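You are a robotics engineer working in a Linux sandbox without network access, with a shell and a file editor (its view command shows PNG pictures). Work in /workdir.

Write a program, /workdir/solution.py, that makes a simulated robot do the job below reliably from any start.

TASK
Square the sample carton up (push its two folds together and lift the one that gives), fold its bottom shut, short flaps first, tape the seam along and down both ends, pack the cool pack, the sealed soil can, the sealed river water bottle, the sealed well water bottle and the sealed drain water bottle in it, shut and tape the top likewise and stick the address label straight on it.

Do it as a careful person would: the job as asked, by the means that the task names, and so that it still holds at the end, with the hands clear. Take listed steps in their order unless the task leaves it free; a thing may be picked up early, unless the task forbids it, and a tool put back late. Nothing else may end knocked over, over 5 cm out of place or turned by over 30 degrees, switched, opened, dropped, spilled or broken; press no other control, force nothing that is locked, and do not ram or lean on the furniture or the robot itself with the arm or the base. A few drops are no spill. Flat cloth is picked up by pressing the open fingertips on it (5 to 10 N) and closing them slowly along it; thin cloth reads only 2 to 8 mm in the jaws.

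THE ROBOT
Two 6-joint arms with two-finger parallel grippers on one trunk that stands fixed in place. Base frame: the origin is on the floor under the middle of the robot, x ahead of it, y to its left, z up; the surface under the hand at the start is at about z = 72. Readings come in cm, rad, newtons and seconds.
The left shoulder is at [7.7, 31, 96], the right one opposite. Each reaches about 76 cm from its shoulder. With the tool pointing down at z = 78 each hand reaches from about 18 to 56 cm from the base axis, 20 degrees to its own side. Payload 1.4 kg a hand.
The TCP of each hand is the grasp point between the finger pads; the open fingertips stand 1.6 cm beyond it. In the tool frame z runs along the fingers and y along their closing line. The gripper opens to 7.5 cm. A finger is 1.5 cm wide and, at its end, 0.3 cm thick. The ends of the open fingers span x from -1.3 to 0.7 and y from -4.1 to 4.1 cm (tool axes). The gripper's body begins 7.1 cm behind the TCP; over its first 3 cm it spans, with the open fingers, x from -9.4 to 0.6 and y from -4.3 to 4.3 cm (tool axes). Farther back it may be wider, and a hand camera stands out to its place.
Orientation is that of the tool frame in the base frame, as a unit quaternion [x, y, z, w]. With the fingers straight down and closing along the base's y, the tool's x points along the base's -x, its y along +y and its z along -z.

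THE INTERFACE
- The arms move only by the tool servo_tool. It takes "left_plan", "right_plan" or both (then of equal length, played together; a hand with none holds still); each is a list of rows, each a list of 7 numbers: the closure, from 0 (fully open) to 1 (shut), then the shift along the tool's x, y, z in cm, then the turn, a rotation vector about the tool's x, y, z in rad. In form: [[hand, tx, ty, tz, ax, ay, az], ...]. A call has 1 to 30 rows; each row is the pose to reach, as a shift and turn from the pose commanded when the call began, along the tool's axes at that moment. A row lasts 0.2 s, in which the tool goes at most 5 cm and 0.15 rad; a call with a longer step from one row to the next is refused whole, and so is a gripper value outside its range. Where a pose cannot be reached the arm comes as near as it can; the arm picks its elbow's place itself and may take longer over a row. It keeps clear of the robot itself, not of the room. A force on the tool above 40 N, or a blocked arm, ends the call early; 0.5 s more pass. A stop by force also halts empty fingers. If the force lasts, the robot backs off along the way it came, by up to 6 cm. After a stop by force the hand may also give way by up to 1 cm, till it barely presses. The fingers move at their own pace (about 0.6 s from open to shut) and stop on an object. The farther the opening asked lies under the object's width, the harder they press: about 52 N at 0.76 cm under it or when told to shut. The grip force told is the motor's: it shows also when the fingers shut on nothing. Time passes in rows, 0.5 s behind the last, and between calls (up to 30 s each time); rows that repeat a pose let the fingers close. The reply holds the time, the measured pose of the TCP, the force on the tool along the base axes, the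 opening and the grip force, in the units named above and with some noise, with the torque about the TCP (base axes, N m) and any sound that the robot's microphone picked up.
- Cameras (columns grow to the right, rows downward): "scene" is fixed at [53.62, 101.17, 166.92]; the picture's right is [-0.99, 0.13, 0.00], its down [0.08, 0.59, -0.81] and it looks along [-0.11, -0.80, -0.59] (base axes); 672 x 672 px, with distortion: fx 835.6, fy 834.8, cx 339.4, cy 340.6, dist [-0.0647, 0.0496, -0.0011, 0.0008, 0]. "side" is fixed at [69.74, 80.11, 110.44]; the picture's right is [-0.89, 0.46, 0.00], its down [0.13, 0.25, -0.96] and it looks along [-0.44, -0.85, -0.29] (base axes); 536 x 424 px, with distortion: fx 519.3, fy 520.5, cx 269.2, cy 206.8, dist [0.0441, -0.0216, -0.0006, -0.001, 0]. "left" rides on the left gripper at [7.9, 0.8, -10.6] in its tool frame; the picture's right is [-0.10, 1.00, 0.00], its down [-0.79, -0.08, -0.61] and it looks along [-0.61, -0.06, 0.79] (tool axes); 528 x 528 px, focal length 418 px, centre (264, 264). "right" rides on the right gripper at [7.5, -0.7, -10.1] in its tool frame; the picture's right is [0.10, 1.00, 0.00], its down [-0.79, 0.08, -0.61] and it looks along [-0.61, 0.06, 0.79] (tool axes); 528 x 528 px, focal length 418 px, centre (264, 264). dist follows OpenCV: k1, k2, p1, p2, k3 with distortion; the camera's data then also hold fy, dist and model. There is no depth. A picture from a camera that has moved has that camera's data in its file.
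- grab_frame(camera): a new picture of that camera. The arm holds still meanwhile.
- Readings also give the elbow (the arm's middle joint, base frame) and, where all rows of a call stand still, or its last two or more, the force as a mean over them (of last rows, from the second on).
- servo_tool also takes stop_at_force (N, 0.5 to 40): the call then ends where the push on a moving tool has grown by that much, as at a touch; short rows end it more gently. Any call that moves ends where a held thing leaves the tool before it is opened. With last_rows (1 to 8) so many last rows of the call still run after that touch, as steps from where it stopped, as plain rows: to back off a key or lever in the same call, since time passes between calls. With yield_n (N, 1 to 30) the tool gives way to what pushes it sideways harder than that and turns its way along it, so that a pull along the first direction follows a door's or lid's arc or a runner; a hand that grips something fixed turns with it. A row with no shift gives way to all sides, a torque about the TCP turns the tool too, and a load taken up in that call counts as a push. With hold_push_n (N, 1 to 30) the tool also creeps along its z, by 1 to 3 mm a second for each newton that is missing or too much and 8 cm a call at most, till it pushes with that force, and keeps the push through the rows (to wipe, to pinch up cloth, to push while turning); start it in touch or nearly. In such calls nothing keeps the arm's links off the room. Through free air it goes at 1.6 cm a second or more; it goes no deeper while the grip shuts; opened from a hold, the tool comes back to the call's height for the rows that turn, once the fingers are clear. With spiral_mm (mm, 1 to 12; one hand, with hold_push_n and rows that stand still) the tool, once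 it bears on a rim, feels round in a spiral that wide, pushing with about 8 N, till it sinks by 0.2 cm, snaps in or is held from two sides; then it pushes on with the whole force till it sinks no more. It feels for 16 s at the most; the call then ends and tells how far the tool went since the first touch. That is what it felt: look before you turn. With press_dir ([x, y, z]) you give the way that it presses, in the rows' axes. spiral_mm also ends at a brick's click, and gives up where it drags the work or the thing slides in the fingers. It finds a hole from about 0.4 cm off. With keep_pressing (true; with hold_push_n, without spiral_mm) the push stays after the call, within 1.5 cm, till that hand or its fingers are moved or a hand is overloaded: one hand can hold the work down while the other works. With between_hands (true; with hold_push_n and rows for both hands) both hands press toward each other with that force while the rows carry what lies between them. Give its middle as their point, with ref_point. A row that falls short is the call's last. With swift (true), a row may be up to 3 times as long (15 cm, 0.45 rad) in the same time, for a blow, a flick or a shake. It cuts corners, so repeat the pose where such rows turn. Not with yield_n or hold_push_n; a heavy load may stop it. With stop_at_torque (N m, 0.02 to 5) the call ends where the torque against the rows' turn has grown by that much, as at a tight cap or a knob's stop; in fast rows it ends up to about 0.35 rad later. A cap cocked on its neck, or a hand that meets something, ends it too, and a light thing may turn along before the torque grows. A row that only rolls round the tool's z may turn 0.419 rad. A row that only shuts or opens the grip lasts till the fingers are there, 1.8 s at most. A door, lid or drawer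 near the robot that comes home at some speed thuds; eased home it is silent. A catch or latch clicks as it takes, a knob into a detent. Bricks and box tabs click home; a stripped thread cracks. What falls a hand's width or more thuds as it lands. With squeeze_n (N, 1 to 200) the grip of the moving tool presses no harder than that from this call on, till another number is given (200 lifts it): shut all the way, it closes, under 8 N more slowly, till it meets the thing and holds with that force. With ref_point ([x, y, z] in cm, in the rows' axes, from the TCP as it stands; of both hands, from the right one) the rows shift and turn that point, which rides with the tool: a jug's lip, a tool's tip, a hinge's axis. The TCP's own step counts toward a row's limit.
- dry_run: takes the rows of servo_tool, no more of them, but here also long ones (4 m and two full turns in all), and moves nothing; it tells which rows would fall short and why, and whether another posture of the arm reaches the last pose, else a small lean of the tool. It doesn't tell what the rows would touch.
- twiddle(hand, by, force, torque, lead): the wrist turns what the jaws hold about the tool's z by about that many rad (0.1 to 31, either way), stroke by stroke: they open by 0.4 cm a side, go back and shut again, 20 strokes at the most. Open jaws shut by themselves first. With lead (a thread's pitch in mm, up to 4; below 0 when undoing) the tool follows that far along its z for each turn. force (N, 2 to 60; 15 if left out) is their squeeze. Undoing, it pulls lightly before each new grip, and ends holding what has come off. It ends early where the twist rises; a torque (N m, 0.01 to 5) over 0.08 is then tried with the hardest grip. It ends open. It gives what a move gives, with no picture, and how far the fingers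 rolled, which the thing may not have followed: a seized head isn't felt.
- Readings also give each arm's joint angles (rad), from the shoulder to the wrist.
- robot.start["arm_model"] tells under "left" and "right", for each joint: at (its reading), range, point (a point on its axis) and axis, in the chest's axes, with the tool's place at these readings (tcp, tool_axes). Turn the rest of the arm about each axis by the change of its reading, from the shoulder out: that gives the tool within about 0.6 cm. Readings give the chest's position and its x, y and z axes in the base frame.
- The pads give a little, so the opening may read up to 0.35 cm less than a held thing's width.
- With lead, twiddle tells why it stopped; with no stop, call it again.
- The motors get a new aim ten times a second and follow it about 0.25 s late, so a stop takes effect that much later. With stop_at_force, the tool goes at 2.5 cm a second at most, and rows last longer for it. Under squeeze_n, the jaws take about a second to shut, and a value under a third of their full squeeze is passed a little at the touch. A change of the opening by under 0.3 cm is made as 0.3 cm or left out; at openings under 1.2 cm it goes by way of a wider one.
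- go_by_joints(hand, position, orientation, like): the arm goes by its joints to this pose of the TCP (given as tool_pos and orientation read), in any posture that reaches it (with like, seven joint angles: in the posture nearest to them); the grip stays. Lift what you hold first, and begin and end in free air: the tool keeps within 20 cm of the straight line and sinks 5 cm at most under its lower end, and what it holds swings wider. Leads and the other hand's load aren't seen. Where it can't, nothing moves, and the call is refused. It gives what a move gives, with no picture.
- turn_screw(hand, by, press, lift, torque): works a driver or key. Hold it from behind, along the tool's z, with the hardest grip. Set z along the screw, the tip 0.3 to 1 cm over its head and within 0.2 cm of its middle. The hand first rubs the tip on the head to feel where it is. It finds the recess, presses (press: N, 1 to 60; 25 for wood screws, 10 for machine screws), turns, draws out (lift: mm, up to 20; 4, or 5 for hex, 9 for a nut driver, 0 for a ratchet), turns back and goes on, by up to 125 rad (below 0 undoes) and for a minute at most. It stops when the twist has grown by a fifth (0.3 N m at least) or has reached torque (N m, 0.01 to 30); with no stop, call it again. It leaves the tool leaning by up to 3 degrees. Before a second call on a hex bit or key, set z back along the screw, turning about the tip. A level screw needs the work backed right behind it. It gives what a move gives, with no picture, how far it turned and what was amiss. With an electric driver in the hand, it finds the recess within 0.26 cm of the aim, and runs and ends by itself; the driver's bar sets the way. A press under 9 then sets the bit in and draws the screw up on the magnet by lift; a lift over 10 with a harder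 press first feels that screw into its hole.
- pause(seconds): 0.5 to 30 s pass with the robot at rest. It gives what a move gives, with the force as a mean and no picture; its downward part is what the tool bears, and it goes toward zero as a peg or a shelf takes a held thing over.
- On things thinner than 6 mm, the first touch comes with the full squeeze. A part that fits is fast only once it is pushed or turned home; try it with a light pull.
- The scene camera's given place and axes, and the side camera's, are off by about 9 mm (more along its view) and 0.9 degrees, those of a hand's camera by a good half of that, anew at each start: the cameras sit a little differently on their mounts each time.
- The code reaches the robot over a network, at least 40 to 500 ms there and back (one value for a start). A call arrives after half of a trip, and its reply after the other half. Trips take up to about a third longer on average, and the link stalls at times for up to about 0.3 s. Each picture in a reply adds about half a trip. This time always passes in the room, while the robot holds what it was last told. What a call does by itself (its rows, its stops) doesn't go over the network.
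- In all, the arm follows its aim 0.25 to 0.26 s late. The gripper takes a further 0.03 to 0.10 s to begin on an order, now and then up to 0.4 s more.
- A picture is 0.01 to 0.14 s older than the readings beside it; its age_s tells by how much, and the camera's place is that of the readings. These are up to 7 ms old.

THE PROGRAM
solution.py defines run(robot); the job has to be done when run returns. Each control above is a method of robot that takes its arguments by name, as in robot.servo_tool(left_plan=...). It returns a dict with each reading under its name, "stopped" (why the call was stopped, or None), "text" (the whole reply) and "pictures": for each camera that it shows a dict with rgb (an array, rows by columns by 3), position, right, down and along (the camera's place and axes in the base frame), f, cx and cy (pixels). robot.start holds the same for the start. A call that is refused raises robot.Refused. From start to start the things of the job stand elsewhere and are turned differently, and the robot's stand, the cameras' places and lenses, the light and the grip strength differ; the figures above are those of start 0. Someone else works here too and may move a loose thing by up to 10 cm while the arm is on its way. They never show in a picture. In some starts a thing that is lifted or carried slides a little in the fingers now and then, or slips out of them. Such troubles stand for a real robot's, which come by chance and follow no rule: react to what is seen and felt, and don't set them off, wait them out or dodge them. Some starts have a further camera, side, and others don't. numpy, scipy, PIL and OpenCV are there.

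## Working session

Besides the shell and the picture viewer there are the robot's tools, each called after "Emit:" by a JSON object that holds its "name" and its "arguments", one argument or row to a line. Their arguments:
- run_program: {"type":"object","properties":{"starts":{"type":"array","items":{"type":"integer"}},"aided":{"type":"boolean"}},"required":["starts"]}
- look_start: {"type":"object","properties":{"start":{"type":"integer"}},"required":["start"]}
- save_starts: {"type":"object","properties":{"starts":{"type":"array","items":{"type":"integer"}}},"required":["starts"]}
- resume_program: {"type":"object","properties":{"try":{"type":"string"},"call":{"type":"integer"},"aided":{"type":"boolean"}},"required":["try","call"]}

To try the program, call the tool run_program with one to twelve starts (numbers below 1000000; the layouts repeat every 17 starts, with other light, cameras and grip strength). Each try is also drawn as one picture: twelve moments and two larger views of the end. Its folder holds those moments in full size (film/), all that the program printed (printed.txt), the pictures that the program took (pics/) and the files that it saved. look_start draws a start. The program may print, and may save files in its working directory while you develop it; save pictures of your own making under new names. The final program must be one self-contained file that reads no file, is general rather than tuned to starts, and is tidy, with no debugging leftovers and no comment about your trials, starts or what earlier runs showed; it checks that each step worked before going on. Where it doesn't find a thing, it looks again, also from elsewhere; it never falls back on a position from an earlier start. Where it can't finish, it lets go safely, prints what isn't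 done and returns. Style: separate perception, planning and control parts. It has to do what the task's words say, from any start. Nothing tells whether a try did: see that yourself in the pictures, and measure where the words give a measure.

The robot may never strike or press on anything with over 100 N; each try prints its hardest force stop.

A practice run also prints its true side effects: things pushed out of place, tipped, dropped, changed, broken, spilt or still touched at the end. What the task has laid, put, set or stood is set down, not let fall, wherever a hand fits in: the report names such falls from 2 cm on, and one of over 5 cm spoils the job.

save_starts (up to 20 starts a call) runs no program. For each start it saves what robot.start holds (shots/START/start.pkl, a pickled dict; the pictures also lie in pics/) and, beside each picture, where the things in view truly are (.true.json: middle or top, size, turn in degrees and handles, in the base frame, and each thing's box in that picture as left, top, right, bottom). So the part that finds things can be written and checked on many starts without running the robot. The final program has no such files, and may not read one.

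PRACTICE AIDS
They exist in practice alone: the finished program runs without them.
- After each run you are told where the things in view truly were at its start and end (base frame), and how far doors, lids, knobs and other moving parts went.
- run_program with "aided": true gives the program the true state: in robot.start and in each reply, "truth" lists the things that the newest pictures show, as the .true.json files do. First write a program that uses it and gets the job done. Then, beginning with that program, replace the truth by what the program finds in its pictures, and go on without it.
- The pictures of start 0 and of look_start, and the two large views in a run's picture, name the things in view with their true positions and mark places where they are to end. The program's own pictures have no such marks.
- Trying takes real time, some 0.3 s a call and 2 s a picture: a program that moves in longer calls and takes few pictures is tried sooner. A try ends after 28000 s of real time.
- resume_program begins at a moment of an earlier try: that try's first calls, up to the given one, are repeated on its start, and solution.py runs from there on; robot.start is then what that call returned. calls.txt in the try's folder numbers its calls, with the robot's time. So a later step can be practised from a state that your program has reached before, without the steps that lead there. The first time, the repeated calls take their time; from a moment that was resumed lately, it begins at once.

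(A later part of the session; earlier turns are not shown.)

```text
truly, at the start (base frame, cm): sample carton middle [24.7, -11.0, 72.2], turned -143.0 degrees; cool pack middle [38.9, 5.0, 73.2], turned 77.0 degrees; sample carton inside top [22.0, -7.4, 80.3], turned -143.0 degrees; sealed soil can middle [51.6, 17.6, 73.6], turned -55.0 degrees; sealed river water bottle middle [50.0, -3.5, 75.8], turned 24.0 degrees; sealed well water bottle middle [56.8, 5.3, 75.8], turned -70.0 degrees; sealed drain water bottle middle [64.6, 8.0, 75.8], turned -101.0 degrees; address label middle [56.8, -11.4, 79.5], turned -133.0 degrees; sample carton left top flap middle [32.7, -15.9, 72.8], turned to 0.0 degrees (shut 90.0, open 0.0); sample carton left wall middle [27.5, -8.9, 72.8], turned to 2.0 degrees (shut 90.0, open 0.0); sample carton front top flap middle [30.1, -18.3, 72.2], turned to 0.0 degrees (shut 90.0, open 0.0); sample carton left bottom flap middle [22.2, -1.9, 72.8], turned to 0.0 degrees (shut 90.0, open 0.0); sample carton front bottom flap middle [19.2, -3.7, 72.2], turned to 0.0 degrees (shut 90.0, open 0.0); sample carton back top flap middle [17.3, -27.9, 73.1], turned to 0.0 degrees (shut 90.0, open 0.0); sample carton back wall middle [11.8, -20.6, 73.1], turned to 178.0 degrees (shut 90.0, open 0.0); sample carton back bottom flap middle [6.4, -13.3, 73.1], turned to 0.0 degrees (shut 90.0, open 0.0)
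truly, at the end (base frame, cm): sample carton middle [45.8, -13.0, 77.2], turned -55.0 degrees; cool pack middle [39.3, -18.4, 73.9], turned -53.0 degrees; sample carton inside top [39.1, -17.7, 72.8], turned -55.0 degrees; sealed soil can middle [39.3, -18.3, 76.7], turned -149.0 degrees; sealed river water bottle middle [33.1, -10.6, 76.5], turned -174.0 degrees; sealed well water bottle middle [43.2, -26.4, 76.5], turned -129.0 degrees; sealed drain water bottle middle [35.0, -21.2, 76.1], turned 68.0 degrees; address label middle [41.5, -15.0, 82.5], turned -144.0 degrees; carton leaflet middle [28.0, -60.6, 85.3], turned -135.0 degrees; sample carton right top flap middle [43.4, -24.0, 81.9], turned to 89.9 degrees (shut 90.0, open 0.0); sample carton back top flap middle [35.7, -20.1, 82.3], turned to 89.7 degrees (shut 90.0, open 0.0); sample carton right wall middle [45.8, -27.3, 77.2], turned to 89.8 degrees (shut 90.0, open 0.0); sample carton back wall middle [32.4, -22.4, 77.2], turned to 90.2 degrees (shut 90.0, open 0.0)
truly, parts that move: sample carton left top flap turns from 90 (shut) to 0 (open) degrees: 0 at the start, -1.4 to 109.3 on the way, 89.9 at the end; sample carton left wall turns from 90 (shut) to 0 (open) degrees: 2 at the start, 2 to 127.5 on the way, 89.8 at the end; sample carton front top flap turns from 90 (shut) to 0 (open) degrees: 0 at the start, -31.5 to 90.2 on the way, 90.2 at the end; sample carton left bottom flap turns from 90 (shut) to 0 (open) degrees: 0 at the start, 0 to 131.7 on the way, 89.7 at the end; sample carton front bottom flap turns from 90 (shut) to 0 (open) degrees: 0 at the start, -3.8 to 90.3 on the way, 90 at the end; sample carton back top flap turns from 90 (shut) to 0 (open) degrees: 0 at the start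, -2.8 to 90.3 on the way, 89.7 at the end; sample carton back wall turns from 90 (shut) to 0 (open) degrees: 178 at the start, 52.5 to 178 on the way, 90.2 at the end; sample carton back bottom flap turns from 90 (shut) to 0 (open) degrees: 0 at the start, -2.5 to 90.3 on the way, 90 at the end

start 38: the program ran to its end; ended at 1325 s after 606 calls; force stops 0; side effects: sealed river water bottle was let fall 3 cm into its place; picture: runs/132_start38/film.png
truly, at the start (base frame, cm): sample carton middle [32.4, -5.6, 72.2], turned -122.0 degrees; cool pack middle [50.1, 14.2, 73.2], turned -134.0 degrees; sample carton inside top [28.6, -3.3, 80.3], turned -122.0 degrees; sealed soil can middle [57.4, -2.0, 73.6], turned 33.0 degrees; sealed river water bottle middle [61.7, -16.3, 75.8], turned -38.0 degrees; sealed well water bottle middle [52.5, 6.5, 75.8], turned -76.0 degrees; sealed drain water bottle middle [45.9, 20.4, 75.8], turned -93.0 degrees; address label middle [69.2, -2.7, 79.5], turned -128.0 degrees; sample carton back top flap middle [31.6, -24.0, 73.1], turned to 0.0 degrees (shut 90.0, open 0.0); sample carton back wall middle [23.9, -19.2, 73.1], turned to 178.0 degrees (shut 90.0, open 0.0); sample carton front top flap middle [40.1, -10.5, 72.2], turned to 0.0 degrees (shut 90.0, open 0.0); sample carton left top flap middle [41.6, -7.3, 72.8], turned to 0.0 degrees (shut 90.0, open 0.0); sample carton left wall middle [34.2, -2.7, 72.8], turned to 2.0 degrees (shut 90.0, open 0.0); sample carton back bottom flap middle [16.1, -14.3, 73.1], turned to 0.0 degrees (shut 90.0, open 0.0); sample carton left bottom flap middle [26.8, 2.0, 72.8], turned to 0.0 degrees (shut 90.0, open 0.0); sample carton front bottom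 flap middle [24.6, -0.8, 72.2], turned to 0.0 degrees (shut 90.0, open 0.0)
truly, at the end (base frame, cm): sample carton middle [51.6, -14.8, 77.2], turned -62.0 degrees; cool pack middle [45.1, -18.8, 73.9], turned -61.0 degrees; sealed soil can middle [44.6, -19.0, 76.7], turned 93.0 degrees; sealed river water bottle middle [67.2, -19.8, 73.9], turned -44.0 degrees; sealed well water bottle middle [59.0, 20.8, 75.8], turned -96.0 degrees; sealed drain water bottle middle [55.5, 27.0, 75.8], turned -13.0 degrees; address label middle [69.4, -2.5, 80.5], turned -128.0 degrees; carton leaflet middle [31.1, -64.2, 85.3], turned -134.0 degrees; sample carton right top flap middle [50.1, -29.2, 86.0], turned to 0.6 degrees (shut 90.0, open 0.0); sample carton back top flap middle [37.5, -23.0, 86.4], turned to 1.1 degrees (shut 90.0, open 0.0); sample carton right wall middle [50.1, -29.2, 77.2], turned to 88.0 degrees (shut 90.0, open 0.0)
truly, parts that move: sample carton back top flap turns from 90 (shut) to 0 (open) degrees: 0 at the start, 0 to 2.3 on the way, 1.1 at the end; sample carton back wall turns from 90 (shut) to 0 (open) degrees: 178 at the start, 64.1 to 178 on the way, 92 at the end; sample carton front top flap turns from 90 (shut) to 0 (open) degrees: 0 at the start, -1.1 to 2.1 on the way, -1.1 at the end; sample carton left top flap turns from 90 (shut) to 0 (open) degrees: 0 at the start, -0.2 to 0.7 on the way, -0.1 at the end; sample carton left wall turns from 90 (shut) to 0 (open) degrees: 2 at the start, 2 to 115.9 on the way, 88 at the end; sample carton back bottom flap turns from 90 (shut) to 0 (open) degrees: 0 at the start, -2.1 to 90.3 on the way, 90.1 at the end; sample carton left bottom flap turns from 90 (shut) to 0 (open) degrees: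 0 at the start, 0 to 125.8 on the way, 89.8 at the end; sample carton front bottom flap turns from 90 (shut) to 0 (open) degrees: 0 at the start, -3.4 to 90.3 on the way, 90.1 at the end

start 40: the program ran to its end; ended at 715 s after 310 calls; force stops 0; side effects: none; picture: runs/132_start40/film.png
truly, at the start (base frame, cm): sample carton middle [51.9, -13.0, 72.2], turned -142.0 degrees; cool pack middle [50.3, 12.7, 73.2], turned 96.0 degrees; sample carton inside top [49.2, -9.5, 80.3], turned -142.0 degrees; sealed soil can middle [62.2, 18.0, 73.6], turned 123.0 degrees; sealed river water bottle middle [63.3, 3.5, 75.8], turned 104.0 degrees; sealed well water bottle middle [73.2, 6.0, 75.8], turned 29.0 degrees; sealed drain water bottle middle [73.4, 21.7, 75.8], turned -78.0 degrees; address label middle [77.9, -6.7, 79.5], turned -158.0 degrees; sample carton back bottom flap middle [33.7, -15.8, 73.1], turned to 0.0 degrees (shut 90.0, open 0.0); sample carton right bottom flap middle [31.2, -18.3, 72.5], turned to -0.0 degrees (shut 90.0, open 0.0); sample carton back wall middle [39.4, -22.9, 73.1], turned to 178.0 degrees (shut 90.0, open 0.0); sample carton front bottom flap middle [46.3, -5.9, 72.2], turned to 0.0 degrees (shut 90.0, open 0.0); sample carton left bottom flap middle [49.3, -4.0, 72.8], turned to 0.0 degrees (shut 90.0, open 0.0); sample carton back top flap middle [45.1, -30.1, 73.1], turned to 0.0 degrees (shut 90.0, open 0.0); sample carton left wall middle [54.7, -10.8, 72.8], turned to 2.0 degrees (shut 90.0, open 0.0); sample carton front top flap middle [57.6, -20.2, 72.2], turned to 0.0 degrees (shut 90.0, open 0.0)
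truly, at the end (base frame, cm): sample carton middle [51.9, -13.0, 72.2], turned -142.0 degrees; cool pack middle [65.9, 27.3, 73.2], turned 179.0 degrees; sample carton inside top [49.2, -9.5, 80.3], turned -142.0 degrees; sealed soil can middle [67.8, 12.2, 73.6], turned 122.0 degrees; sealed river water bottle middle [67.4, 3.4, 73.9], turned -179.0 degrees; sealed well water bottle middle [73.2, 6.0, 75.8], turned 29.0 degrees; sealed drain water bottle middle [73.4, 21.7, 75.8], turned -78.0 degrees; address label middle [77.9, -6.7, 79.5], turned -158.0 degrees; carton leaflet middle [46.1, -56.6, 85.3], turned -138.0 degrees; red tape gun middle [18.5, -42.0, 74.9], turned -44.0 degrees
truly, parts that move: sample carton back bottom flap turns from 90 (shut) to 0 (open) degrees: 0 at the start, 0 to 0 on the way, 0 at the end; sample carton right bottom flap turns from 90 (shut) to 0 (open) degrees: -0 at the start, -0 to -0 on the way, -0 at the end; sample carton back wall turns from 90 (shut) to 0 (open) degrees: 178 at the start, 178 to 178 on the way, 178 at the end; sample carton front bottom flap turns from 90 (shut) to 0 (open) degrees: 0 at the start, 0 to 0 on the way, 0 at the end; sample carton left bottom flap turns from 90 (shut) to 0 (open) degrees: 0 at the start, 0 to 0 on the way, 0 at the end; sample carton back top flap turns from 90 (shut) to 0 (open) degrees: 0 at the start, 0 to 0 on the way, 0 at the end; sample carton left wall turns from 90 (shut) to 0 (open) degrees: 2 at the start, 2 to 2 on the way, 2 at the end; sample carton front top flap turns from 90 (shut) to 0 (open) degrees: 0 at the start, 0 to 0 on the way, 0 at the end

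start 43: the program ran to its end; ended at 1616 s after 708 calls; force stops 0; side effects: none; picture: runs/132_start43/film.png
truly, at the start (base frame, cm): sample carton middle [44.1, 6.8, 72.2], turned -81.0 degrees; cool pack middle [52.5, 51.9, 73.2], turned -161.0 degrees; sample carton inside top [39.7, 6.1, 80.3], turned -81.0 degrees; sealed soil can middle [40.6, 45.8, 73.6], turned -148.0 degrees; sealed river water bottle middle [35.0, 25.3, 75.8], turned 110.0 degrees; sealed well water bottle middle [45.4, 22.9, 75.8], turned 15.0 degrees; sealed drain water bottle middle [31.4, 45.3, 75.8], turned -11.0 degrees; address label middle [58.7, 37.9, 79.5], turned -81.0 degrees; sample carton left bottom flap middle [34.9, 8.8, 72.8], turned to 0.0 degrees (shut 90.0, open 0.0); sample carton front bottom flap middle [35.1, 5.3, 72.2], turned to 0.0 degrees (shut 90.0, open 0.0); sample carton left wall middle [43.5, 10.2, 72.8], turned to 2.0 degrees (shut 90.0, open 0.0); sample carton back bottom flap middle [37.7, -10.5, 73.1], turned to 0.0 degrees (shut 90.0, open 0.0); sample carton right bottom flap middle [38.6, -13.9, 72.5], turned to -0.0 degrees (shut 90.0, open 0.0); sample carton back wall middle [46.7, -9.0, 73.1], turned to 178.0 degrees (shut 90.0, open 0.0); sample carton left top flap middle [52.2, 11.6, 72.8], turned to 0.0 degrees (shut 90.0, open 0.0); sample carton right wall middle [47.2, -12.5, 72.5], turned to 2.0 degrees (shut 90.0, open 0.0)
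truly, at the end (base frame, cm): sample carton middle [52.9, -9.3, 77.2], turned -61.0 degrees; cool pack middle [46.9, -13.7, 73.9], turned -61.0 degrees; sample carton inside top [45.7, -13.3, 72.8], turned -61.0 degrees; sealed soil can middle [46.4, -13.6, 76.7], turned -130.0 degrees; sealed river water bottle middle [41.5, -5.2, 76.5], turned 91.0 degrees; sealed well water bottle middle [50.6, -21.2, 76.5], turned -27.0 degrees; sealed drain water bottle middle [41.2, -16.5, 76.1], turned 72.0 degrees; address label middle [49.4, -11.8, 82.5], turned -149.0 degrees; collection vial middle [37.8, -68.5, 77.3], turned -90.0 degrees; collection vial middle [37.8, -72.5, 77.3], turned -90.0 degrees; red tape gun middle [49.3, -33.9, 74.9], turned 16.0 degrees; collection vial middle [37.8, -76.5, 77.3], turned -90.0 degrees; sample carton right top flap middle [49.4, -20.0, 81.9], turned to 90.0 degrees (shut 90.0, open 0.0)
truly, parts that move: sample carton left bottom flap turns from 90 (shut) to 0 (open) degrees: 0 at the start, 0 to 129.6 on the way, 89.7 at the end; sample carton front bottom flap turns from 90 (shut) to 0 (open) degrees: 0 at the start, -4.2 to 90.3 on the way, 90 at the end; sample carton left wall turns from 90 (shut) to 0 (open) degrees: 2 at the start, 2 to 122.3 on the way, 89.7 at the end; sample carton back bottom flap turns from 90 (shut) to 0 (open) degrees: 0 at the start, -5.9 to 90.3 on the way, 90 at the end; sample carton right bottom flap turns from 90 (shut) to 0 (open) degrees: -0 at the start, -1.7 to 124.4 on the way, 89.7 at the end; sample carton back wall turns from 90 (shut) to 0 (open) degrees: 178 at the start, 57.7 to 178 on the way, 90.3 at the end; sample carton left top flap turns from 90 (shut) to 0 (open) degrees: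 0 at the start, -1 to 108.5 on the way, 90 at the end; sample carton right wall turns from 90 (shut) to 0 (open) degrees: 2 at the start, 2 to 122.3 on the way, 89.7 at the end

start 48: the program ran to its end; ended at 1875 s after 782 calls; force stops 0; side effects: none; picture: runs/132_start48/film.png
truly, at the start (base frame, cm): sample carton middle [40.2, -4.4, 72.2], turned -128.0 degrees; cool pack middle [51.7, 11.2, 73.2], turned -14.0 degrees; sample carton inside top [36.7, -1.7, 80.3], turned -128.0 degrees; sealed soil can middle [66.8, 9.0, 73.6], turned 129.0 degrees; sealed river water bottle middle [61.5, 3.1, 75.8], turned -127.0 degrees; sealed well water bottle middle [69.4, 21.5, 75.8], turned 56.0 degrees; sealed drain water bottle middle [60.2, 20.8, 75.8], turned -73.0 degrees; address label middle [67.0, -9.7, 79.5], turned -141.0 degrees; sample carton back wall middle [30.3, -17.0, 73.1], turned to 178.0 degrees (shut 90.0, open 0.0); sample carton back bottom flap middle [23.1, -11.4, 73.1], turned to 0.0 degrees (shut 90.0, open 0.0); sample carton right bottom flap middle [21.3, -14.4, 72.5], turned to -0.0 degrees (shut 90.0, open 0.0); sample carton front bottom flap middle [33.0, 1.2, 72.2], turned to 0.0 degrees (shut 90.0, open 0.0); sample carton left wall middle [42.3, -1.7, 72.8], turned to 2.0 degrees (shut 90.0, open 0.0); sample carton back top flap middle [37.5, -22.7, 73.1], turned to 0.0 degrees (shut 90.0, open 0.0); sample carton left bottom flap middle [35.4, 3.7, 72.8], turned to 0.0 degrees (shut 90.0, open 0.0); sample carton front top flap middle [47.4, -10.1, 72.2], turned to 0.0 degrees (shut 90.0, open 0.0)
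truly, at the end (base frame, cm): sample carton middle [51.6, -11.6, 77.2], turned -60.0 degrees; cool pack middle [44.5, -14.7, 73.9], turned 122.0 degrees; sample carton inside top [44.6, -15.7, 72.8], turned -60.0 degrees; sealed soil can middle [44.6, -15.6, 76.7], turned -7.0 degrees; sealed river water bottle middle [39.8, -7.5, 76.5], turned 167.0 degrees; sealed well water bottle middle [48.7, -24.1, 76.5], turned 14.0 degrees; sealed drain water bottle middle [39.4, -18.7, 76.1], turned 171.0 degrees; address label middle [70.3, -8.2, 79.5], turned -141.0 degrees; carton leaflet middle [47.4, -56.5, 85.3], turned -134.0 degrees; red tape gun middle [14.7, -47.6, 74.9], turned -32.0 degrees; sample carton back top flap middle [41.0, -17.8, 82.3], turned to 89.9 degrees (shut 90.0, open 0.0)
truly, parts that move: sample carton back wall turns from 90 (shut) to 0 (open) degrees: 178 at the start, 59.2 to 178 on the way, 90.2 at the end; sample carton back bottom flap turns from 90 (shut) to 0 (open) degrees: 0 at the start, -2.3 to 90.3 on the way, 90 at the end; sample carton right bottom flap turns from 90 (shut) to 0 (open) degrees: -0 at the start, -2.1 to 125.4 on the way, 89.7 at the end; sample carton front bottom flap turns from 90 (shut) to 0 (open) degrees: 0 at the start, -4.1 to 90.3 on the way, 90 at the end; sample carton left wall turns from 90 (shut) to 0 (open) degrees: 2 at the start, 2 to 120.8 on the way, 89.8 at the end; sample carton back top flap turns from 90 (shut) to 0 (open) degrees: 0 at the start, -0.6 to 90.3 on the way, 89.9 at the end; sample carton left bottom flap turns from 90 (shut) to 0 (open) degrees: 0 at the start, 0 to 130.2 on the way, 89.7 at the end; sample carton front top flap turns from 90 (shut) to 0 (open) degrees: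 0 at the start, -18.4 to 90.1 on the way, 90 at the end

start 49: the program ran to its end; ended at 312 s after 137 calls; force stops 0; side effects: none; picture: runs/132_start49/film.png
truly, at the start (base frame, cm): sample carton middle [38.5, -16.1, 72.2], turned -67.0 degrees; cool pack middle [34.3, 7.4, 73.2], turned 65.0 degrees; sample carton inside top [34.4, -17.8, 80.3], turned -67.0 degrees; sealed soil can middle [42.1, 24.2, 73.6], turned -70.0 degrees; sealed river water bottle middle [46.1, 14.8, 75.8], turned -150.0 degrees; sealed well water bottle middle [63.7, -3.8, 75.8], turned 99.0 degrees; sealed drain water bottle middle [34.1, 22.6, 75.8], turned 4.0 degrees; address label middle [58.9, 14.7, 79.5], turned -91.0 degrees; sample carton left bottom flap middle [29.1, -16.3, 72.8], turned to 0.0 degrees (shut 90.0, open 0.0); sample carton left wall middle [37.1, -12.8, 72.8], turned to 2.0 degrees (shut 90.0, open 0.0); sample carton front bottom flap middle [30.1, -19.7, 72.2], turned to 0.0 degrees (shut 90.0, open 0.0); sample carton left top flap middle [45.2, -9.4, 72.8], turned to 0.0 degrees (shut 90.0, open 0.0); sample carton front top flap middle [46.9, -12.4, 72.2], turned to 0.0 degrees (shut 90.0, open 0.0); sample carton back bottom flap middle [36.5, -34.4, 73.1], turned to 0.0 degrees (shut 90.0, open 0.0); sample carton back wall middle [44.9, -30.7, 73.1], turned to 178.0 degrees (shut 90.0, open 0.0); sample carton right bottom flap middle [38.2, -37.4, 72.5], turned to -0.0 degrees (shut 90.0, open 0.0)
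truly, at the end (base frame, cm): sample carton middle [51.7, -10.6, 72.2], turned -115.0 degrees; cool pack middle [34.3, 7.4, 73.2], turned 65.0 degrees; sample carton inside top [47.6, -8.7, 80.3], turned -115.0 degrees; sealed soil can middle [42.1, 24.2, 73.6], turned -70.0 degrees; sealed river water bottle middle [46.1, 14.8, 75.8], turned -150.0 degrees; sealed well water bottle middle [67.8, 2.0, 75.8], turned 109.0 degrees; sealed drain water bottle middle [34.1, 22.6, 75.8], turned 4.0 degrees; address label middle [58.9, 14.7, 79.5], turned -91.0 degrees; red tape gun middle [47.0, -57.7, 74.9], turned 18.0 degrees
truly, parts that move: sample carton left bottom flap turns from 90 (shut) to 0 (open) degrees: 0 at the start, 0 to 0.2 on the way, 0.2 at the end; sample carton left wall turns from 90 (shut) to 0 (open) degrees: 2 at the start, 2 to 2 on the way, 2 at the end; sample carton front bottom flap turns from 90 (shut) to 0 (open) degrees: 0 at the start, 0 to 0.1 on the way, 0.1 at the end; sample carton left top flap turns from 90 (shut) to 0 (open) degrees: 0 at the start, 0 to 0.2 on the way, 0.2 at the end; sample carton front top flap turns from 90 (shut) to 0 (open) degrees: 0 at the start, 0 to 0.1 on the way, 0.1 at the end; sample carton back bottom flap turns from 90 (shut) to 0 (open) degrees: 0 at the start, 0 to 0.5 on the way, 0.4 at the end; sample carton back wall turns from 90 (shut) to 0 (open) degrees: 178 at the start, 178 to 178 on the way, 178 at the end; sample carton right bottom flap turns from 90 (shut) to 0 (open) degrees: -0 at the start, -0.1 to -0 on the way, -0 at the end
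/workdir/dev/sol.py:2351: RuntimeWarning: Mean of empty slice.
  q, seen, eyes = sample_views(arm, self.eyes.mount(hand), points.mean(0, keepdims=True), distances,
  ret = um.true_divide(
```

```bash
cd /workdir; dev/summ 132 130
```

```text
--- 132_start36: 1@44 2@132 3@170 4@184 5@234 6@263 7@353 8@382 9@542 10@590 11@619 12@709 13@725 14@755 14@927 end@973 
Setback while trying to fold the short top flaps: a pose is out of reach
Setback while trying to put the tape gun back: the tape gun is not back in its place
Setback while trying to put the tape gun back: the tape gun is not in the fingers
Setback while trying to put the tape gun back: the tape gun is not back in its place
Setback while trying to put the tape gun back: the tape gun is not back in its place
== checkpoint 927 14 put the tape gun back FAILED cpu=11 t=2111
Not done: put the tape gun back
--- 132_start37: 1@45 2@119 3@157 4@172 5@225 6@256 7@367 8@398 9@514 10@551 11@581 12@674 13@688 14@717 15@734 end@739 
MOVED drain water bottle 0.9930555820465088 [ 3.8 -1.7 -0. ]
The carton is packed, taped and labelled.
--- 132_start38: 1@46 2@132 3@173 4@186 5@236 6@267 7@357 8@417 8@584 end@606 
MOVED river water bottle 0.9930555820465088 [ 9.1  0.7 -0. ]
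Setback while trying to turn the box over: stopped in row 16 (right hand): the arm was blocked; the commanded pose is now the meas
Setback while trying to turn the box over: stopped in row 17 (right hand): the arm was blocked; the commanded pose is now the meas
Trying again: the river water bottle is not in the fingers
Trying again: stopped in row 6 (right hand): the held thing left the tool; the commanded pose is now the measured one
Setback while trying to pack the samples: the river water bottle is not to be seen
MOVED river water bottle 0.5902777910232544 [-4.5 -1.   0. ]
Setback while trying to pack the samples: the river water bottle is not to be seen
Trying again: the river water bottle is not in the fingers
Trying again: the river water bottle is not where it was
Setback while trying to pack the samples: the river water bottle is not to be seen
MOVED river water bottle 0.6736111044883728 [1.5 4.3 0. ]
Setback while trying to pack the samples: the river water bottle is not to be seen
== checkpoint 584 8 pack the samples FAILED cpu=16 t=1281
Not done: pack the samples; fold the short top flaps; fold the long top flaps; tape the top; take the label; stick the label on; p
--- 132_start40: 1@45 2@163 2@285 end@310 
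Setback while trying to make room: the tape gun is not in the fingers
MOVED soil can 0.9120370149612427 [ 5.9 -5.3  0. ]
MOVED river water bottle 0.6180555820465088 [   1.8   -6.5 -340. ]
Setback while trying to square the carton up: the river water bottle is not to be seen
Trying again: the river water bottle is not in the fingers
Setback while trying to square the carton up: the river water bottle is not to be seen
Trying again: the river water bottle is not in the fingers
Trying again: the river water bottle is not where it was
Setback while trying to square the carton up: the river water bottle is not to be seen
Trying again: the river water bottle is not in the fingers
Setback while trying to square the carton up: the river water bottle is not to be seen
== checkpoint 285 2 square the carton up FAILED cpu=7 t=658
Not done: square the carton up; stand it up; fold the short bottom flaps; fold the long bottom flaps; tape the bottom; turn the bo
--- 132_start41: 1@44 2@60 3@106 4@136 5@184 5@288 end@302 
Setback while trying to square the carton up: a way is out of reach
Setback while trying to stand it up: the flap is not in the fingers
MOVED river water bottle 0.5833333134651184 [ 5.8 -5.3 -0. ]
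Setback while trying to fold the long bottom flaps: the river water bottle is not to be seen
Trying again: the river water bottle is not in the fingers
Trying again: the river water bottle is not in the fingers
Setback while trying to fold the long bottom flaps: the river water bottle is not to be seen
MOVED river water bottle 0.5555555820465088 [-1.  -4.9 -0. ]
Setback while trying to fold the long bottom flaps: the river water bottle is not to be seen
Trying again: the river water bottle is not in the fingers
Trying again: the river water bottle is not in the fingers
Setback while trying to fold the long bottom flaps: the river water bottle is not to be seen
== checkpoint 288 5 fold the long bottom flaps FAILED cpu=8 t=624
Not done: fold the long bottom flaps; tape the bottom; turn the box over; pack the samples; fold the short top flaps; fold the lon
--- 132_start42: 1@43 2@85 3@135 3@189 end@212 
Setback while trying to stand it up: the flap is not in the fingers
MOVED well water bottle 0.0 [ -10.6  -10.6 -240. ]
Setback while trying to stand it up: the well water bottle is not to be seen
MOVED well water bottle 0.0 [ -10.6  -10.6 -240. ]
Setback while trying to stand it up: the well water bottle is not to be seen
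MOVED well water bottle 0.0 [ -10.6  -10.6 -240. ]
Setback while trying to stand it up: the well water bottle is not to be seen
== checkpoint 189 3 stand it up FAILED cpu=3 t=433
Not done: stand it up; fold the short bottom flaps; fold the long bottom flaps; tape the bottom; turn the box over; pack the sampl
--- 132_start43: 1@44 2@61 3@98 4@111 5@159 6@189 7@277 8@308 9@457 10@492 11@521 12@643 13@658 14@687 15@703 end@708 
Setback while trying to tape the top: the hand cannot bear down
The carton is packed, taped and labelled.
--- 132_start48: 1@43 2@59 3@97 4@144 5@192 6@221 7@311 8@341 9@525 10@560 11@589 12@680 12@757 end@782 
Setback while trying to stand it up: stopped in row 5 (right hand): the held thing left the tool; the commanded pose is now the me
#109 park:2311 R 37,-51,111 e-0.1,-0.2,-0.5 a1 g2.4  heard: thud
Setback while trying to stand it up: the flap is not in the fingers
Trying again: the river water bottle is not in the fingers
MOVED address label 0.16388888657093048 [  3.    0.6 -36. ]
Setback while trying to take the label: the address label is not to be seen
MOVED address label 0.3222222328186035 [  2.6   1.4 -24. ]
Setback while trying to take the label: the address label is not to be seen
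MOVED address label 0.29999998211860657 [  2.6   1.4 -24. ]
Setback while trying to take the label: the address label is not to be seen
Setback while trying to take the label: the address label is not to be seen
== checkpoint 757 12 take the label FAILED cpu=5 t=1821
Not done: take the label; stick the label on; put the tape gun back
--- 132_start49: 1@44 2@75 2@133 end@137 
Setback while trying to square the carton up: the carton has closed again
Setback while trying to square the carton up: the carton is not to be seen as expected
Setback while trying to square the carton up: the carton is not to be seen as expected
Setback while trying to square the carton up: the carton is not to be seen as expected
== checkpoint 133 2 square the carton up FAILED cpu=2 t=308
Not done: square the carton up; stand it up; fold the short bottom flaps; fold the long bottom flaps; tape the bottom; turn the bo
--- 132_start51: 1@45 2@150 3@187 4@239 5@289 6@318 7@409 8@441 9@585 10@619 11@648 12@740 13@755 14@785 15@801 end@806 
Trying again: the cool pack is not in the fingers
Trying again: stopped in row 7 (right hand): the held thing left the tool; the commanded pose is now the measured one
Setback while trying to stand it up: the flap is not in the fingers
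MOVED well water bottle 0.9861111044883728 [  3.    2.7 -80. ]
The carton is packed, taped and labelled.
--- 132_start52: 1@43 2@128 2@219 end@240 
Setback while trying to square the carton up: stopped in row 2 (right hand): the force on the tool passed its limit at 44 N (the r
Setback while trying to square the carton up: stopped in row 2 (right hand): the force on the tool passed its limit at 45 N (the r
Setback while trying to square the carton up: no room for the hand
Setback while trying to square the carton up: no room for the hand
== checkpoint 219 2 square the carton up FAILED cpu=6 t=454
Not done: square the carton up; stand it up; fold the short bottom flaps; fold the long bottom flaps; tape the bottom; turn the bo
--- 132_start56: 1@44 2@113 3@151 3@194 end@216 
#161 raise_by_flap:2759 R 40,-17,103 e-0.2,0.3,0.2 a1 g3.5  heard: thud
Setback while trying to stand it up: the carton does not stand
Setback while trying to stand it up: no room to stand the carton up
Setback while trying to stand it up: no room to stand the carton up
Setback while trying to stand it up: no room to stand the carton up
== checkpoint 194 3 stand it up FAILED cpu=4 t=514
Not done: stand it up; fold the short bottom flaps; fold the long bottom flaps; tape the bottom; turn the box over; pack the sampl
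```

```bash
cd /workdir; wc -l src/*.py; cat solution.py | head -30; ls runs 2>/dev/null | tail -5; ls
```

```text
   221 src/a_geometry.py
   129 src/b_robot.py
   254 src/b_things.py
   227 src/c_control.py
   455 src/d_perception.py
   178 src/e_planning.py
   382 src/f_motions.py
    75 src/g_gun.py
   203 src/g_layout.py
   141 src/h_items.py
   255 src/j_worker.py
    99 src/k_items.py
   158 src/l_erect.py
   164 src/m_fold.py
   200 src/n_tape.py
    81 src/o_turn.py
    65 src/p_label.py
    95 src/z_job.py
  3382 total
import sys; sys.path.insert(0,'/workdir/dev')
def run(robot):
    import devrun; devrun.run(robot)
132_start48
132_start49
132_start51
132_start52
132_start56
dev
pics
runs
shots
solution.py
src
start0
tmp
```

```bash
cd /workdir; cat src/z_job.py; cat dev/devrun.py dev/todo.py
```

```text
class Job(Labeller):
    """The whole job. Each step goes by what was last seen, so that it can be begun again after a setback."""

    TRIES = 4

    def __init__(self, robot):
        super().__init__(robot)
        self.flat_place, self.steps_done = None, 0

    def steps(self):
        return [('find everything on the table', self.survey),
                ('make room', self.make_room),
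                ('square the carton up', self.open_carton),
                ('stand it up', self.stand_up),
                ('fold the short bottom flaps', self.fold_shorts),
                ('fold the long bottom flaps', self.fold_longs),
                ('tape the bottom', self.seal),
                ('turn the box over', self.turn_over),
                ('pack the samples', self.fill_box),
                ('fold the short top flaps', self.fold_shorts),
                ('fold the long top flaps', self.fold_longs),
                ('tape the top', self.seal),
                ('take the label', self.take_label),
                ('stick the label on', self.stick_label),
                ('put the tape gun back', self.return_gun)]

    def make_room(self):
        """Lay the gun ready, choose where to work and clear that space."""
        self.stage_gun()
        self.flat_place, self.work, self.zone = plan_layout(self.world, self.arms)
        self.clear(self.zone)
        self.park(*HANDS)

    def fill_box(self):
        self.zone = NO_SPHERES
        self.pack()

    def let_go(self):
        """Come out of whatever the hands were doing, put down what they hold, and park."""
        hands, world, carton = self.hands, self.world, self.world.carton
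        with suppress(Setback):
            hands.relax(*HANDS)
        if self.holds_gun() and hands.gap(RIGHT) < 1:
            self.lose_gun()
        if carton is not world.flat:
            world.carton = carton.at(angles=[0] * 4)                # flaps may spring up
        try:
            for hand in (RIGHT, LEFT):
                self.withdraw(hand)
            if self.holds_gun():
                self.park(LEFT)
                self.lay_gun()
            elif any(load.weight for load in hands.loads.values()):
                self.regain(self.carry)
            self.park(*HANDS)
        finally:
            world.carton = carton

    def take_step(self, name, step):
        """Returns whether the step has worked, at once or after setbacks."""
        for attempt in range(self.TRIES):
            try:
                if attempt:
                    self.let_go()
                if attempt and self.steps_done:
                    self.find_carton()
                if self.steps_done > 1:
                    self.check_things()
                    self.clear(self.zone)
                if self.steps_done > 7 and self.world.label_waiting and attempt < 2:
                    self.centre_box()
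                step()
                return True
            except Setback as setback:
                print(f'Setback while trying to {name}: {setback}')
        return False

    def run(self):
        for name, step in self.steps()[self.steps_done:]:
            if not self.take_step(name, step):
                break
            self.steps_done += 1
        with suppress(Setback):
            self.let_go()
            if self.world.gun_home and misplacement(self.world.gun.place, self.world.gun_home) > 0.9:
                self.return_gun()
                self.park(RIGHT)
        left = [name for name, _ in self.steps()[self.steps_done:]]
        print('Not done: ' + '; '.join(left) if left else 'The carton is packed, taped and labelled.')


def run(robot):
    Job(robot).run()
"""dev harness: logging, checkpoints, truth. dev/todo.py: RESUME=(try,call) or None; main(job)"""
import sys,os,glob,pickle,shutil,traceback,time
import sol
from sol import *
np.set_printoptions(precision=1,suppress=True,linewidth=200)
class Done(BaseException): pass
class S: n=0; truth={}; last={}; job=None; free=[]; pics=False; watch=False; shown={}; at=np.zeros(5)
short=lambda n:n.replace('sample ','').replace('sealed ','').replace('red ','').replace('carton leaflet','leaflet')
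def note(r):
    if 'truth' in r: S.last={short(x['name']):x for x in r['truth']}; S.truth.update(S.last)
f=lambda v,n=1:','.join(f'{x:.{n}f}' for x in v)
def where():
    fr=[x for x in traceback.extract_stack() if x.filename.endswith(('sol.py','todo.py')) and x.name not in ('call','send','play','move','follow','grip','take','relax','settle','travel','main','<lambda>')]
    return f'{fr[-1].name}:{fr[-1].lineno}' if fr else 'todo'
_call,_send=Hands.call,Hands.send
def call(s,name,**k):
    S.n+=1; r=_call(s,name,**k); note(r); S.reply=r
    if name=='go_by_joints': print(f'#{S.n} anchor',k['hand'],s.lag(k['hand']),r['stopped'],r['text'][:0])
    if name=='grab_frame' and S.pics: print(f'#{S.n} pic',k['camera'],where())
    return r
def send(s,rows,opt):
    err=''
    try: _send(s,rows,opt)
    except Stopped as e: err='STOP '+str(e)[:90]; raise
    finally:
        out=[]
        for h,(_,_,g) in rows[-1].items():
            p=s.pose(h); out.append(f"{h[0].upper()} {f(g.point(),0)} e{f(p.point()-g.point())} a{np.degrees(norm(to_rotvec(p.rot@g.rot.T))):.0f} g{s.gap(h):.1f}"+(f' F{f(g.wrench[:3],0)}' if g.wrench.any() else ''))
            if not g.wrench.any() and not s.loads[h].weight and not err: S.free.append((h,s.arms[h].solve(*s.command[h])[0],s.read_joints(h),s.drag[h].copy(),where()))
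            if h==RIGHT and s.loads[h].weight>3 and isinstance(S.job.world.carton,Box): b=S.job.world.carton; out.append('roller '+f(b.place.local(p.point(HELD_ROLLER))-b.top*Z)+roller_truth(b))
        x=[l[:110] for l in S.reply['text'].split('\n') if not l.startswith(('t:','stops so far','stopped in','left_','right_','chest','left joints allow','right joints allow','head pan'))]
        print(f'#{S.n}',where(),' | '.join(out),err,*x)
        if S.watch and 'carton' in S.last: flaps(True)
Hands.call,Hands.send=call,send
_take=Packer.take_item
def take_item(s,c): print('carry',c.item.name,c.hand,c.dip,c.shift,round(c.pick_head),c.foot,c.set_head,round(c.merit,1),c.final); return _take(s,c)
Packer.take_item=take_item
mark=lambda r:[r['t']/20,*r['left_tool_pos'],*r['right_tool_pos'],*r['left_orientation'],*r['right_orientation']]
def lookup(r):
    best=(9e9,)
    for p in sorted(glob.glob('/workdir/runs/*/state/index.txt')):
        for l in open(p):
            n,*m=map(float,l.split()); d=norm(np.array(m)-mark(r))
            if d<best[0]+.002: best=d,p.replace('index.txt',f'{int(n)}.pkl'),int(n)
    print('resume',best); assert best[0]<6,best; return best[1:]
def checkpoint(tag=''):
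    os.makedirs('state',exist_ok=True); h=S.job.hands; r,h.robot=h.robot,None; h.reading={k:v for k,v in h.reading.items() if k!='pictures'}
    pickle.dump((S.job.__dict__,S.truth,S.last),open(f'state/{S.n}.pkl','wb')); h.robot=r
    open('state/index.txt','a').write(' '.join(map(str,[S.n,*mark(h.reading)]))+'\n'); print(f'== checkpoint {S.n} {tag} t={h.reading["t"]:.0f}')
def snap(cam='scene'): S.job.hands.call('grab_frame',camera=cam)
def say(*a): print(*a); print(*a,file=S.out)
def off(thing):
    x=S.truth.get(thing.name)
    if x is None or thing.place is None: return np.full(3,np.nan)
    d=thing.place.numbers-[*x['centre'][:2],x['yaw']]; return np.r_[d[:2],wrap(d[2],thing.period) if thing.period else 0]
def flaps(news=False):
    c=S.truth['carton']; s=f"   T {c['centre']} yaw {c['yaw']:.0f} tilt {c['tilt']}{'' if 'carton' in S.last else ' (old)'} |"
    for k,x in sorted(S.last.items()):
        if 'now' in x and k.startswith('carton'):
            w=k.split()[1:]; key=w[0][0].upper()+w[1][0]
            if not news or abs(S.shown.get(key,0)-x['now'])>1.5: s+=' '+key+f"={x['now']:.0f}"; S.shown[key]=x['now']
    now=np.r_[c['centre'],c['yaw']/4,c['tilt']/4]
    if not news or not s.endswith('|') or norm(now-S.at)>.35: print(s); S.at=now
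def run(robot):
    for n in ('todo','sol'): shutil.copy(f'/workdir/dev/{n}.py',f'{n}_copy.py')
    S.out=sys.stdout; sys.stdout=open('log.txt','w',buffering=1)
    import todo
    try:
        cls=getattr(sol,'Job',Worker)
        if robot.start.get('t',1)>0.01:
            p,n=lookup(robot.start); d,S.truth,S.last=pickle.load(open(p,'rb'))
            S.job=cls.__new__(cls); S.job.__dict__.update(d); S.job.hands.robot=robot; S.n=n; c=S.job.world.carton; S.job.hands.__dict__.setdefault('adrift',set()); S.job.__dict__.setdefault('last_seen',c if c is S.job.world.flat else c.at())
        else: S.job=cls(robot); note(robot.start)
        todo.main(S.job)
    except Done: pass
    except Exception:
        say('ABORT',''.join(traceback.format_exception(*sys.exc_info())[-3:])[-600:])
        try: snap()
        except Exception: pass
    finally:
        checkpoint('end'); pickle.dump(S.free,open('free.pkl','wb')); sys.stdout=S.out
def true_box(box):
    T=S.truth; c={k:np.array(T['carton'+k]['centre']) if 'carton'+k in S.last else None for k in ('',' back wall',' left wall',' right wall')}
    f,b,l,r=c.values(); yaw=T['carton']['yaw']
    if box.lying:
        sh=[x['now'] for k,x in S.last.items() if k in('carton left wall','carton right wall')]
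        return np.array([*T['carton']['centre'][:2],yaw,sh[0] if sh else np.nan,0,0,0,0])
    mid=(f+b)/2 if f is not None and b is not None else (l+r)/2 if l is not None and r is not None else np.full(3,np.nan)
    yaw=box.place.yaw+wrap(yaw-box.place.yaw,180); sh=[x['now'] for k,x in S.last.items() if k in('carton left wall','carton right wall')]
    s=(bearing(b-f)-yaw)%180 if f is not None and b is not None else np.nan
    end='bottom' if box.on_flaps else 'top'; names=('right','back','left','front') if box.on_flaps else ('right','front','left','back')
    return np.array([*mid[:2],yaw,s]+[S.last.get(f'carton {n} {end} flap',{}).get('now',np.nan) for n in names])
def boxerr(tag=''):
    b=S.job.world.carton; t=true_box(b); print('   box',tag,b.numbers,'err',b.numbers-t,S.job.scores.get('box'))

def roller_truth(b): return ''
from devrun import *
STOP=None
def things(j): print('   off',*[f'{t.name[:5]}{off(t)}' for t in j.world.things() if isinstance(t,Thing) and norm(np.nan_to_num(off(t))*[1,1,.2])>1.3])
_step,_fb,_find,_let=Job.take_step,Worker.find_box,Worker.find,Job.let_go
def take_step(j,name,step):
    S.watch=2<=j.steps_done<=11 and j.steps_done!=8; t=time.process_time()
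    ok=_step(j,name,step)
    if j.steps_done==0: print({k[:5]:np.round(v,2).tolist() for k,v in j.scores.items()},j.residual)
    if j.steps_done==1 and ok: print('F',j.flat_place.moved(8).numbers,'W',j.work.numbers,'gun',j.world.gun.place.numbers,j.world.gun_home.numbers)
    if j.steps_done in (6,11) and ok: ends(j)
    if j.steps_done==12: print(j.hold,j.scores.get('peeled'))
    if j.steps_done==13: snap(); print(S.truth['address label'],j.world.carton.numbers)
    things(j); j.steps_done+=ok; checkpoint(f'{j.steps_done} {name} {"" if ok else "FAILED"} cpu={time.process_time()-t:.0f}'); j.steps_done-=ok
    if j.steps_done+1==STOP: raise Done
    return ok
def ends(j):
    b=j.world.carton; out=[]
    for hand,s in ((RIGHT,1),(LEFT,-1)):
        arm=j.arms[hand]; c=b.place.at(s*END_U,0,b.top-4); n=s*b.place.u
        q,seen,eyes=sample_views(arm,j.eyes.mount(hand),c[None],(18,30),j.world.solids(),j.hands.spheres(OTHER[hand]),3000)
        x,y,_=np.moveaxis(image_points(arm,j.eyes.mount(hand),q,c[None]),-1,0)
        sc=unit(eyes-c)@n-3*((abs(x[:,0])>.4)|(y[:,0]<-.4)|(y[:,0]>-.1))
        j.travel(hand,q[sc.argmax()],FULL_GAP); p=j.eyes.take(hand); rgb=S.reply['pictures'][hand]['rgb']; j.park(hand)
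        vv,hh=np.meshgrid(np.arange(-9,9,.05),np.arange(1,-11,-.05)); P=b.place.world(np.dstack([0*vv+s*END_U,s*vv,b.top+hh]))
        px=p.project(P); px=(px[0] if isinstance(px,tuple) else px).astype(np.float32)
        im=cv2.remap(np.ascontiguousarray(rgb[...,::-1]),px[...,0],px[...,1],cv2.INTER_LINEAR)
        for d in range(0,11): cv2.line(im,(0,20+20*d),(25 if d%5==0 else 12,20+20*d),(0,255,255),1)
        out.append(im)
    cv2.imwrite(f'ends{j.steps_done+1}.png',np.hstack(out))
def find_box(j,*a,**k):
    try: return _fb(j,*a,**k)
    finally:
        try: boxerr()
        except Exception as e: print('   box ?',e)
def find(j,t,*a,**k):
    try: return _find(j,t,*a,**k)
    finally: print('   find',t.name,t.place.numbers,'err',off(t),np.round(j.scores.get(t.name,0),2).tolist())
def let_go(j): snap(); return _let(j)
Job.take_step,Worker.find_box,Worker.find,Job.let_go=take_step,find_box,find,let_go
def main(j):
    w=j.world
    if os.path.exists('/workdir/dev/once.py'): exec(open('/workdir/dev/once.py').read(),{**globals(),'j':j,'w':w,'hands':j.hands})
    j.run()
```

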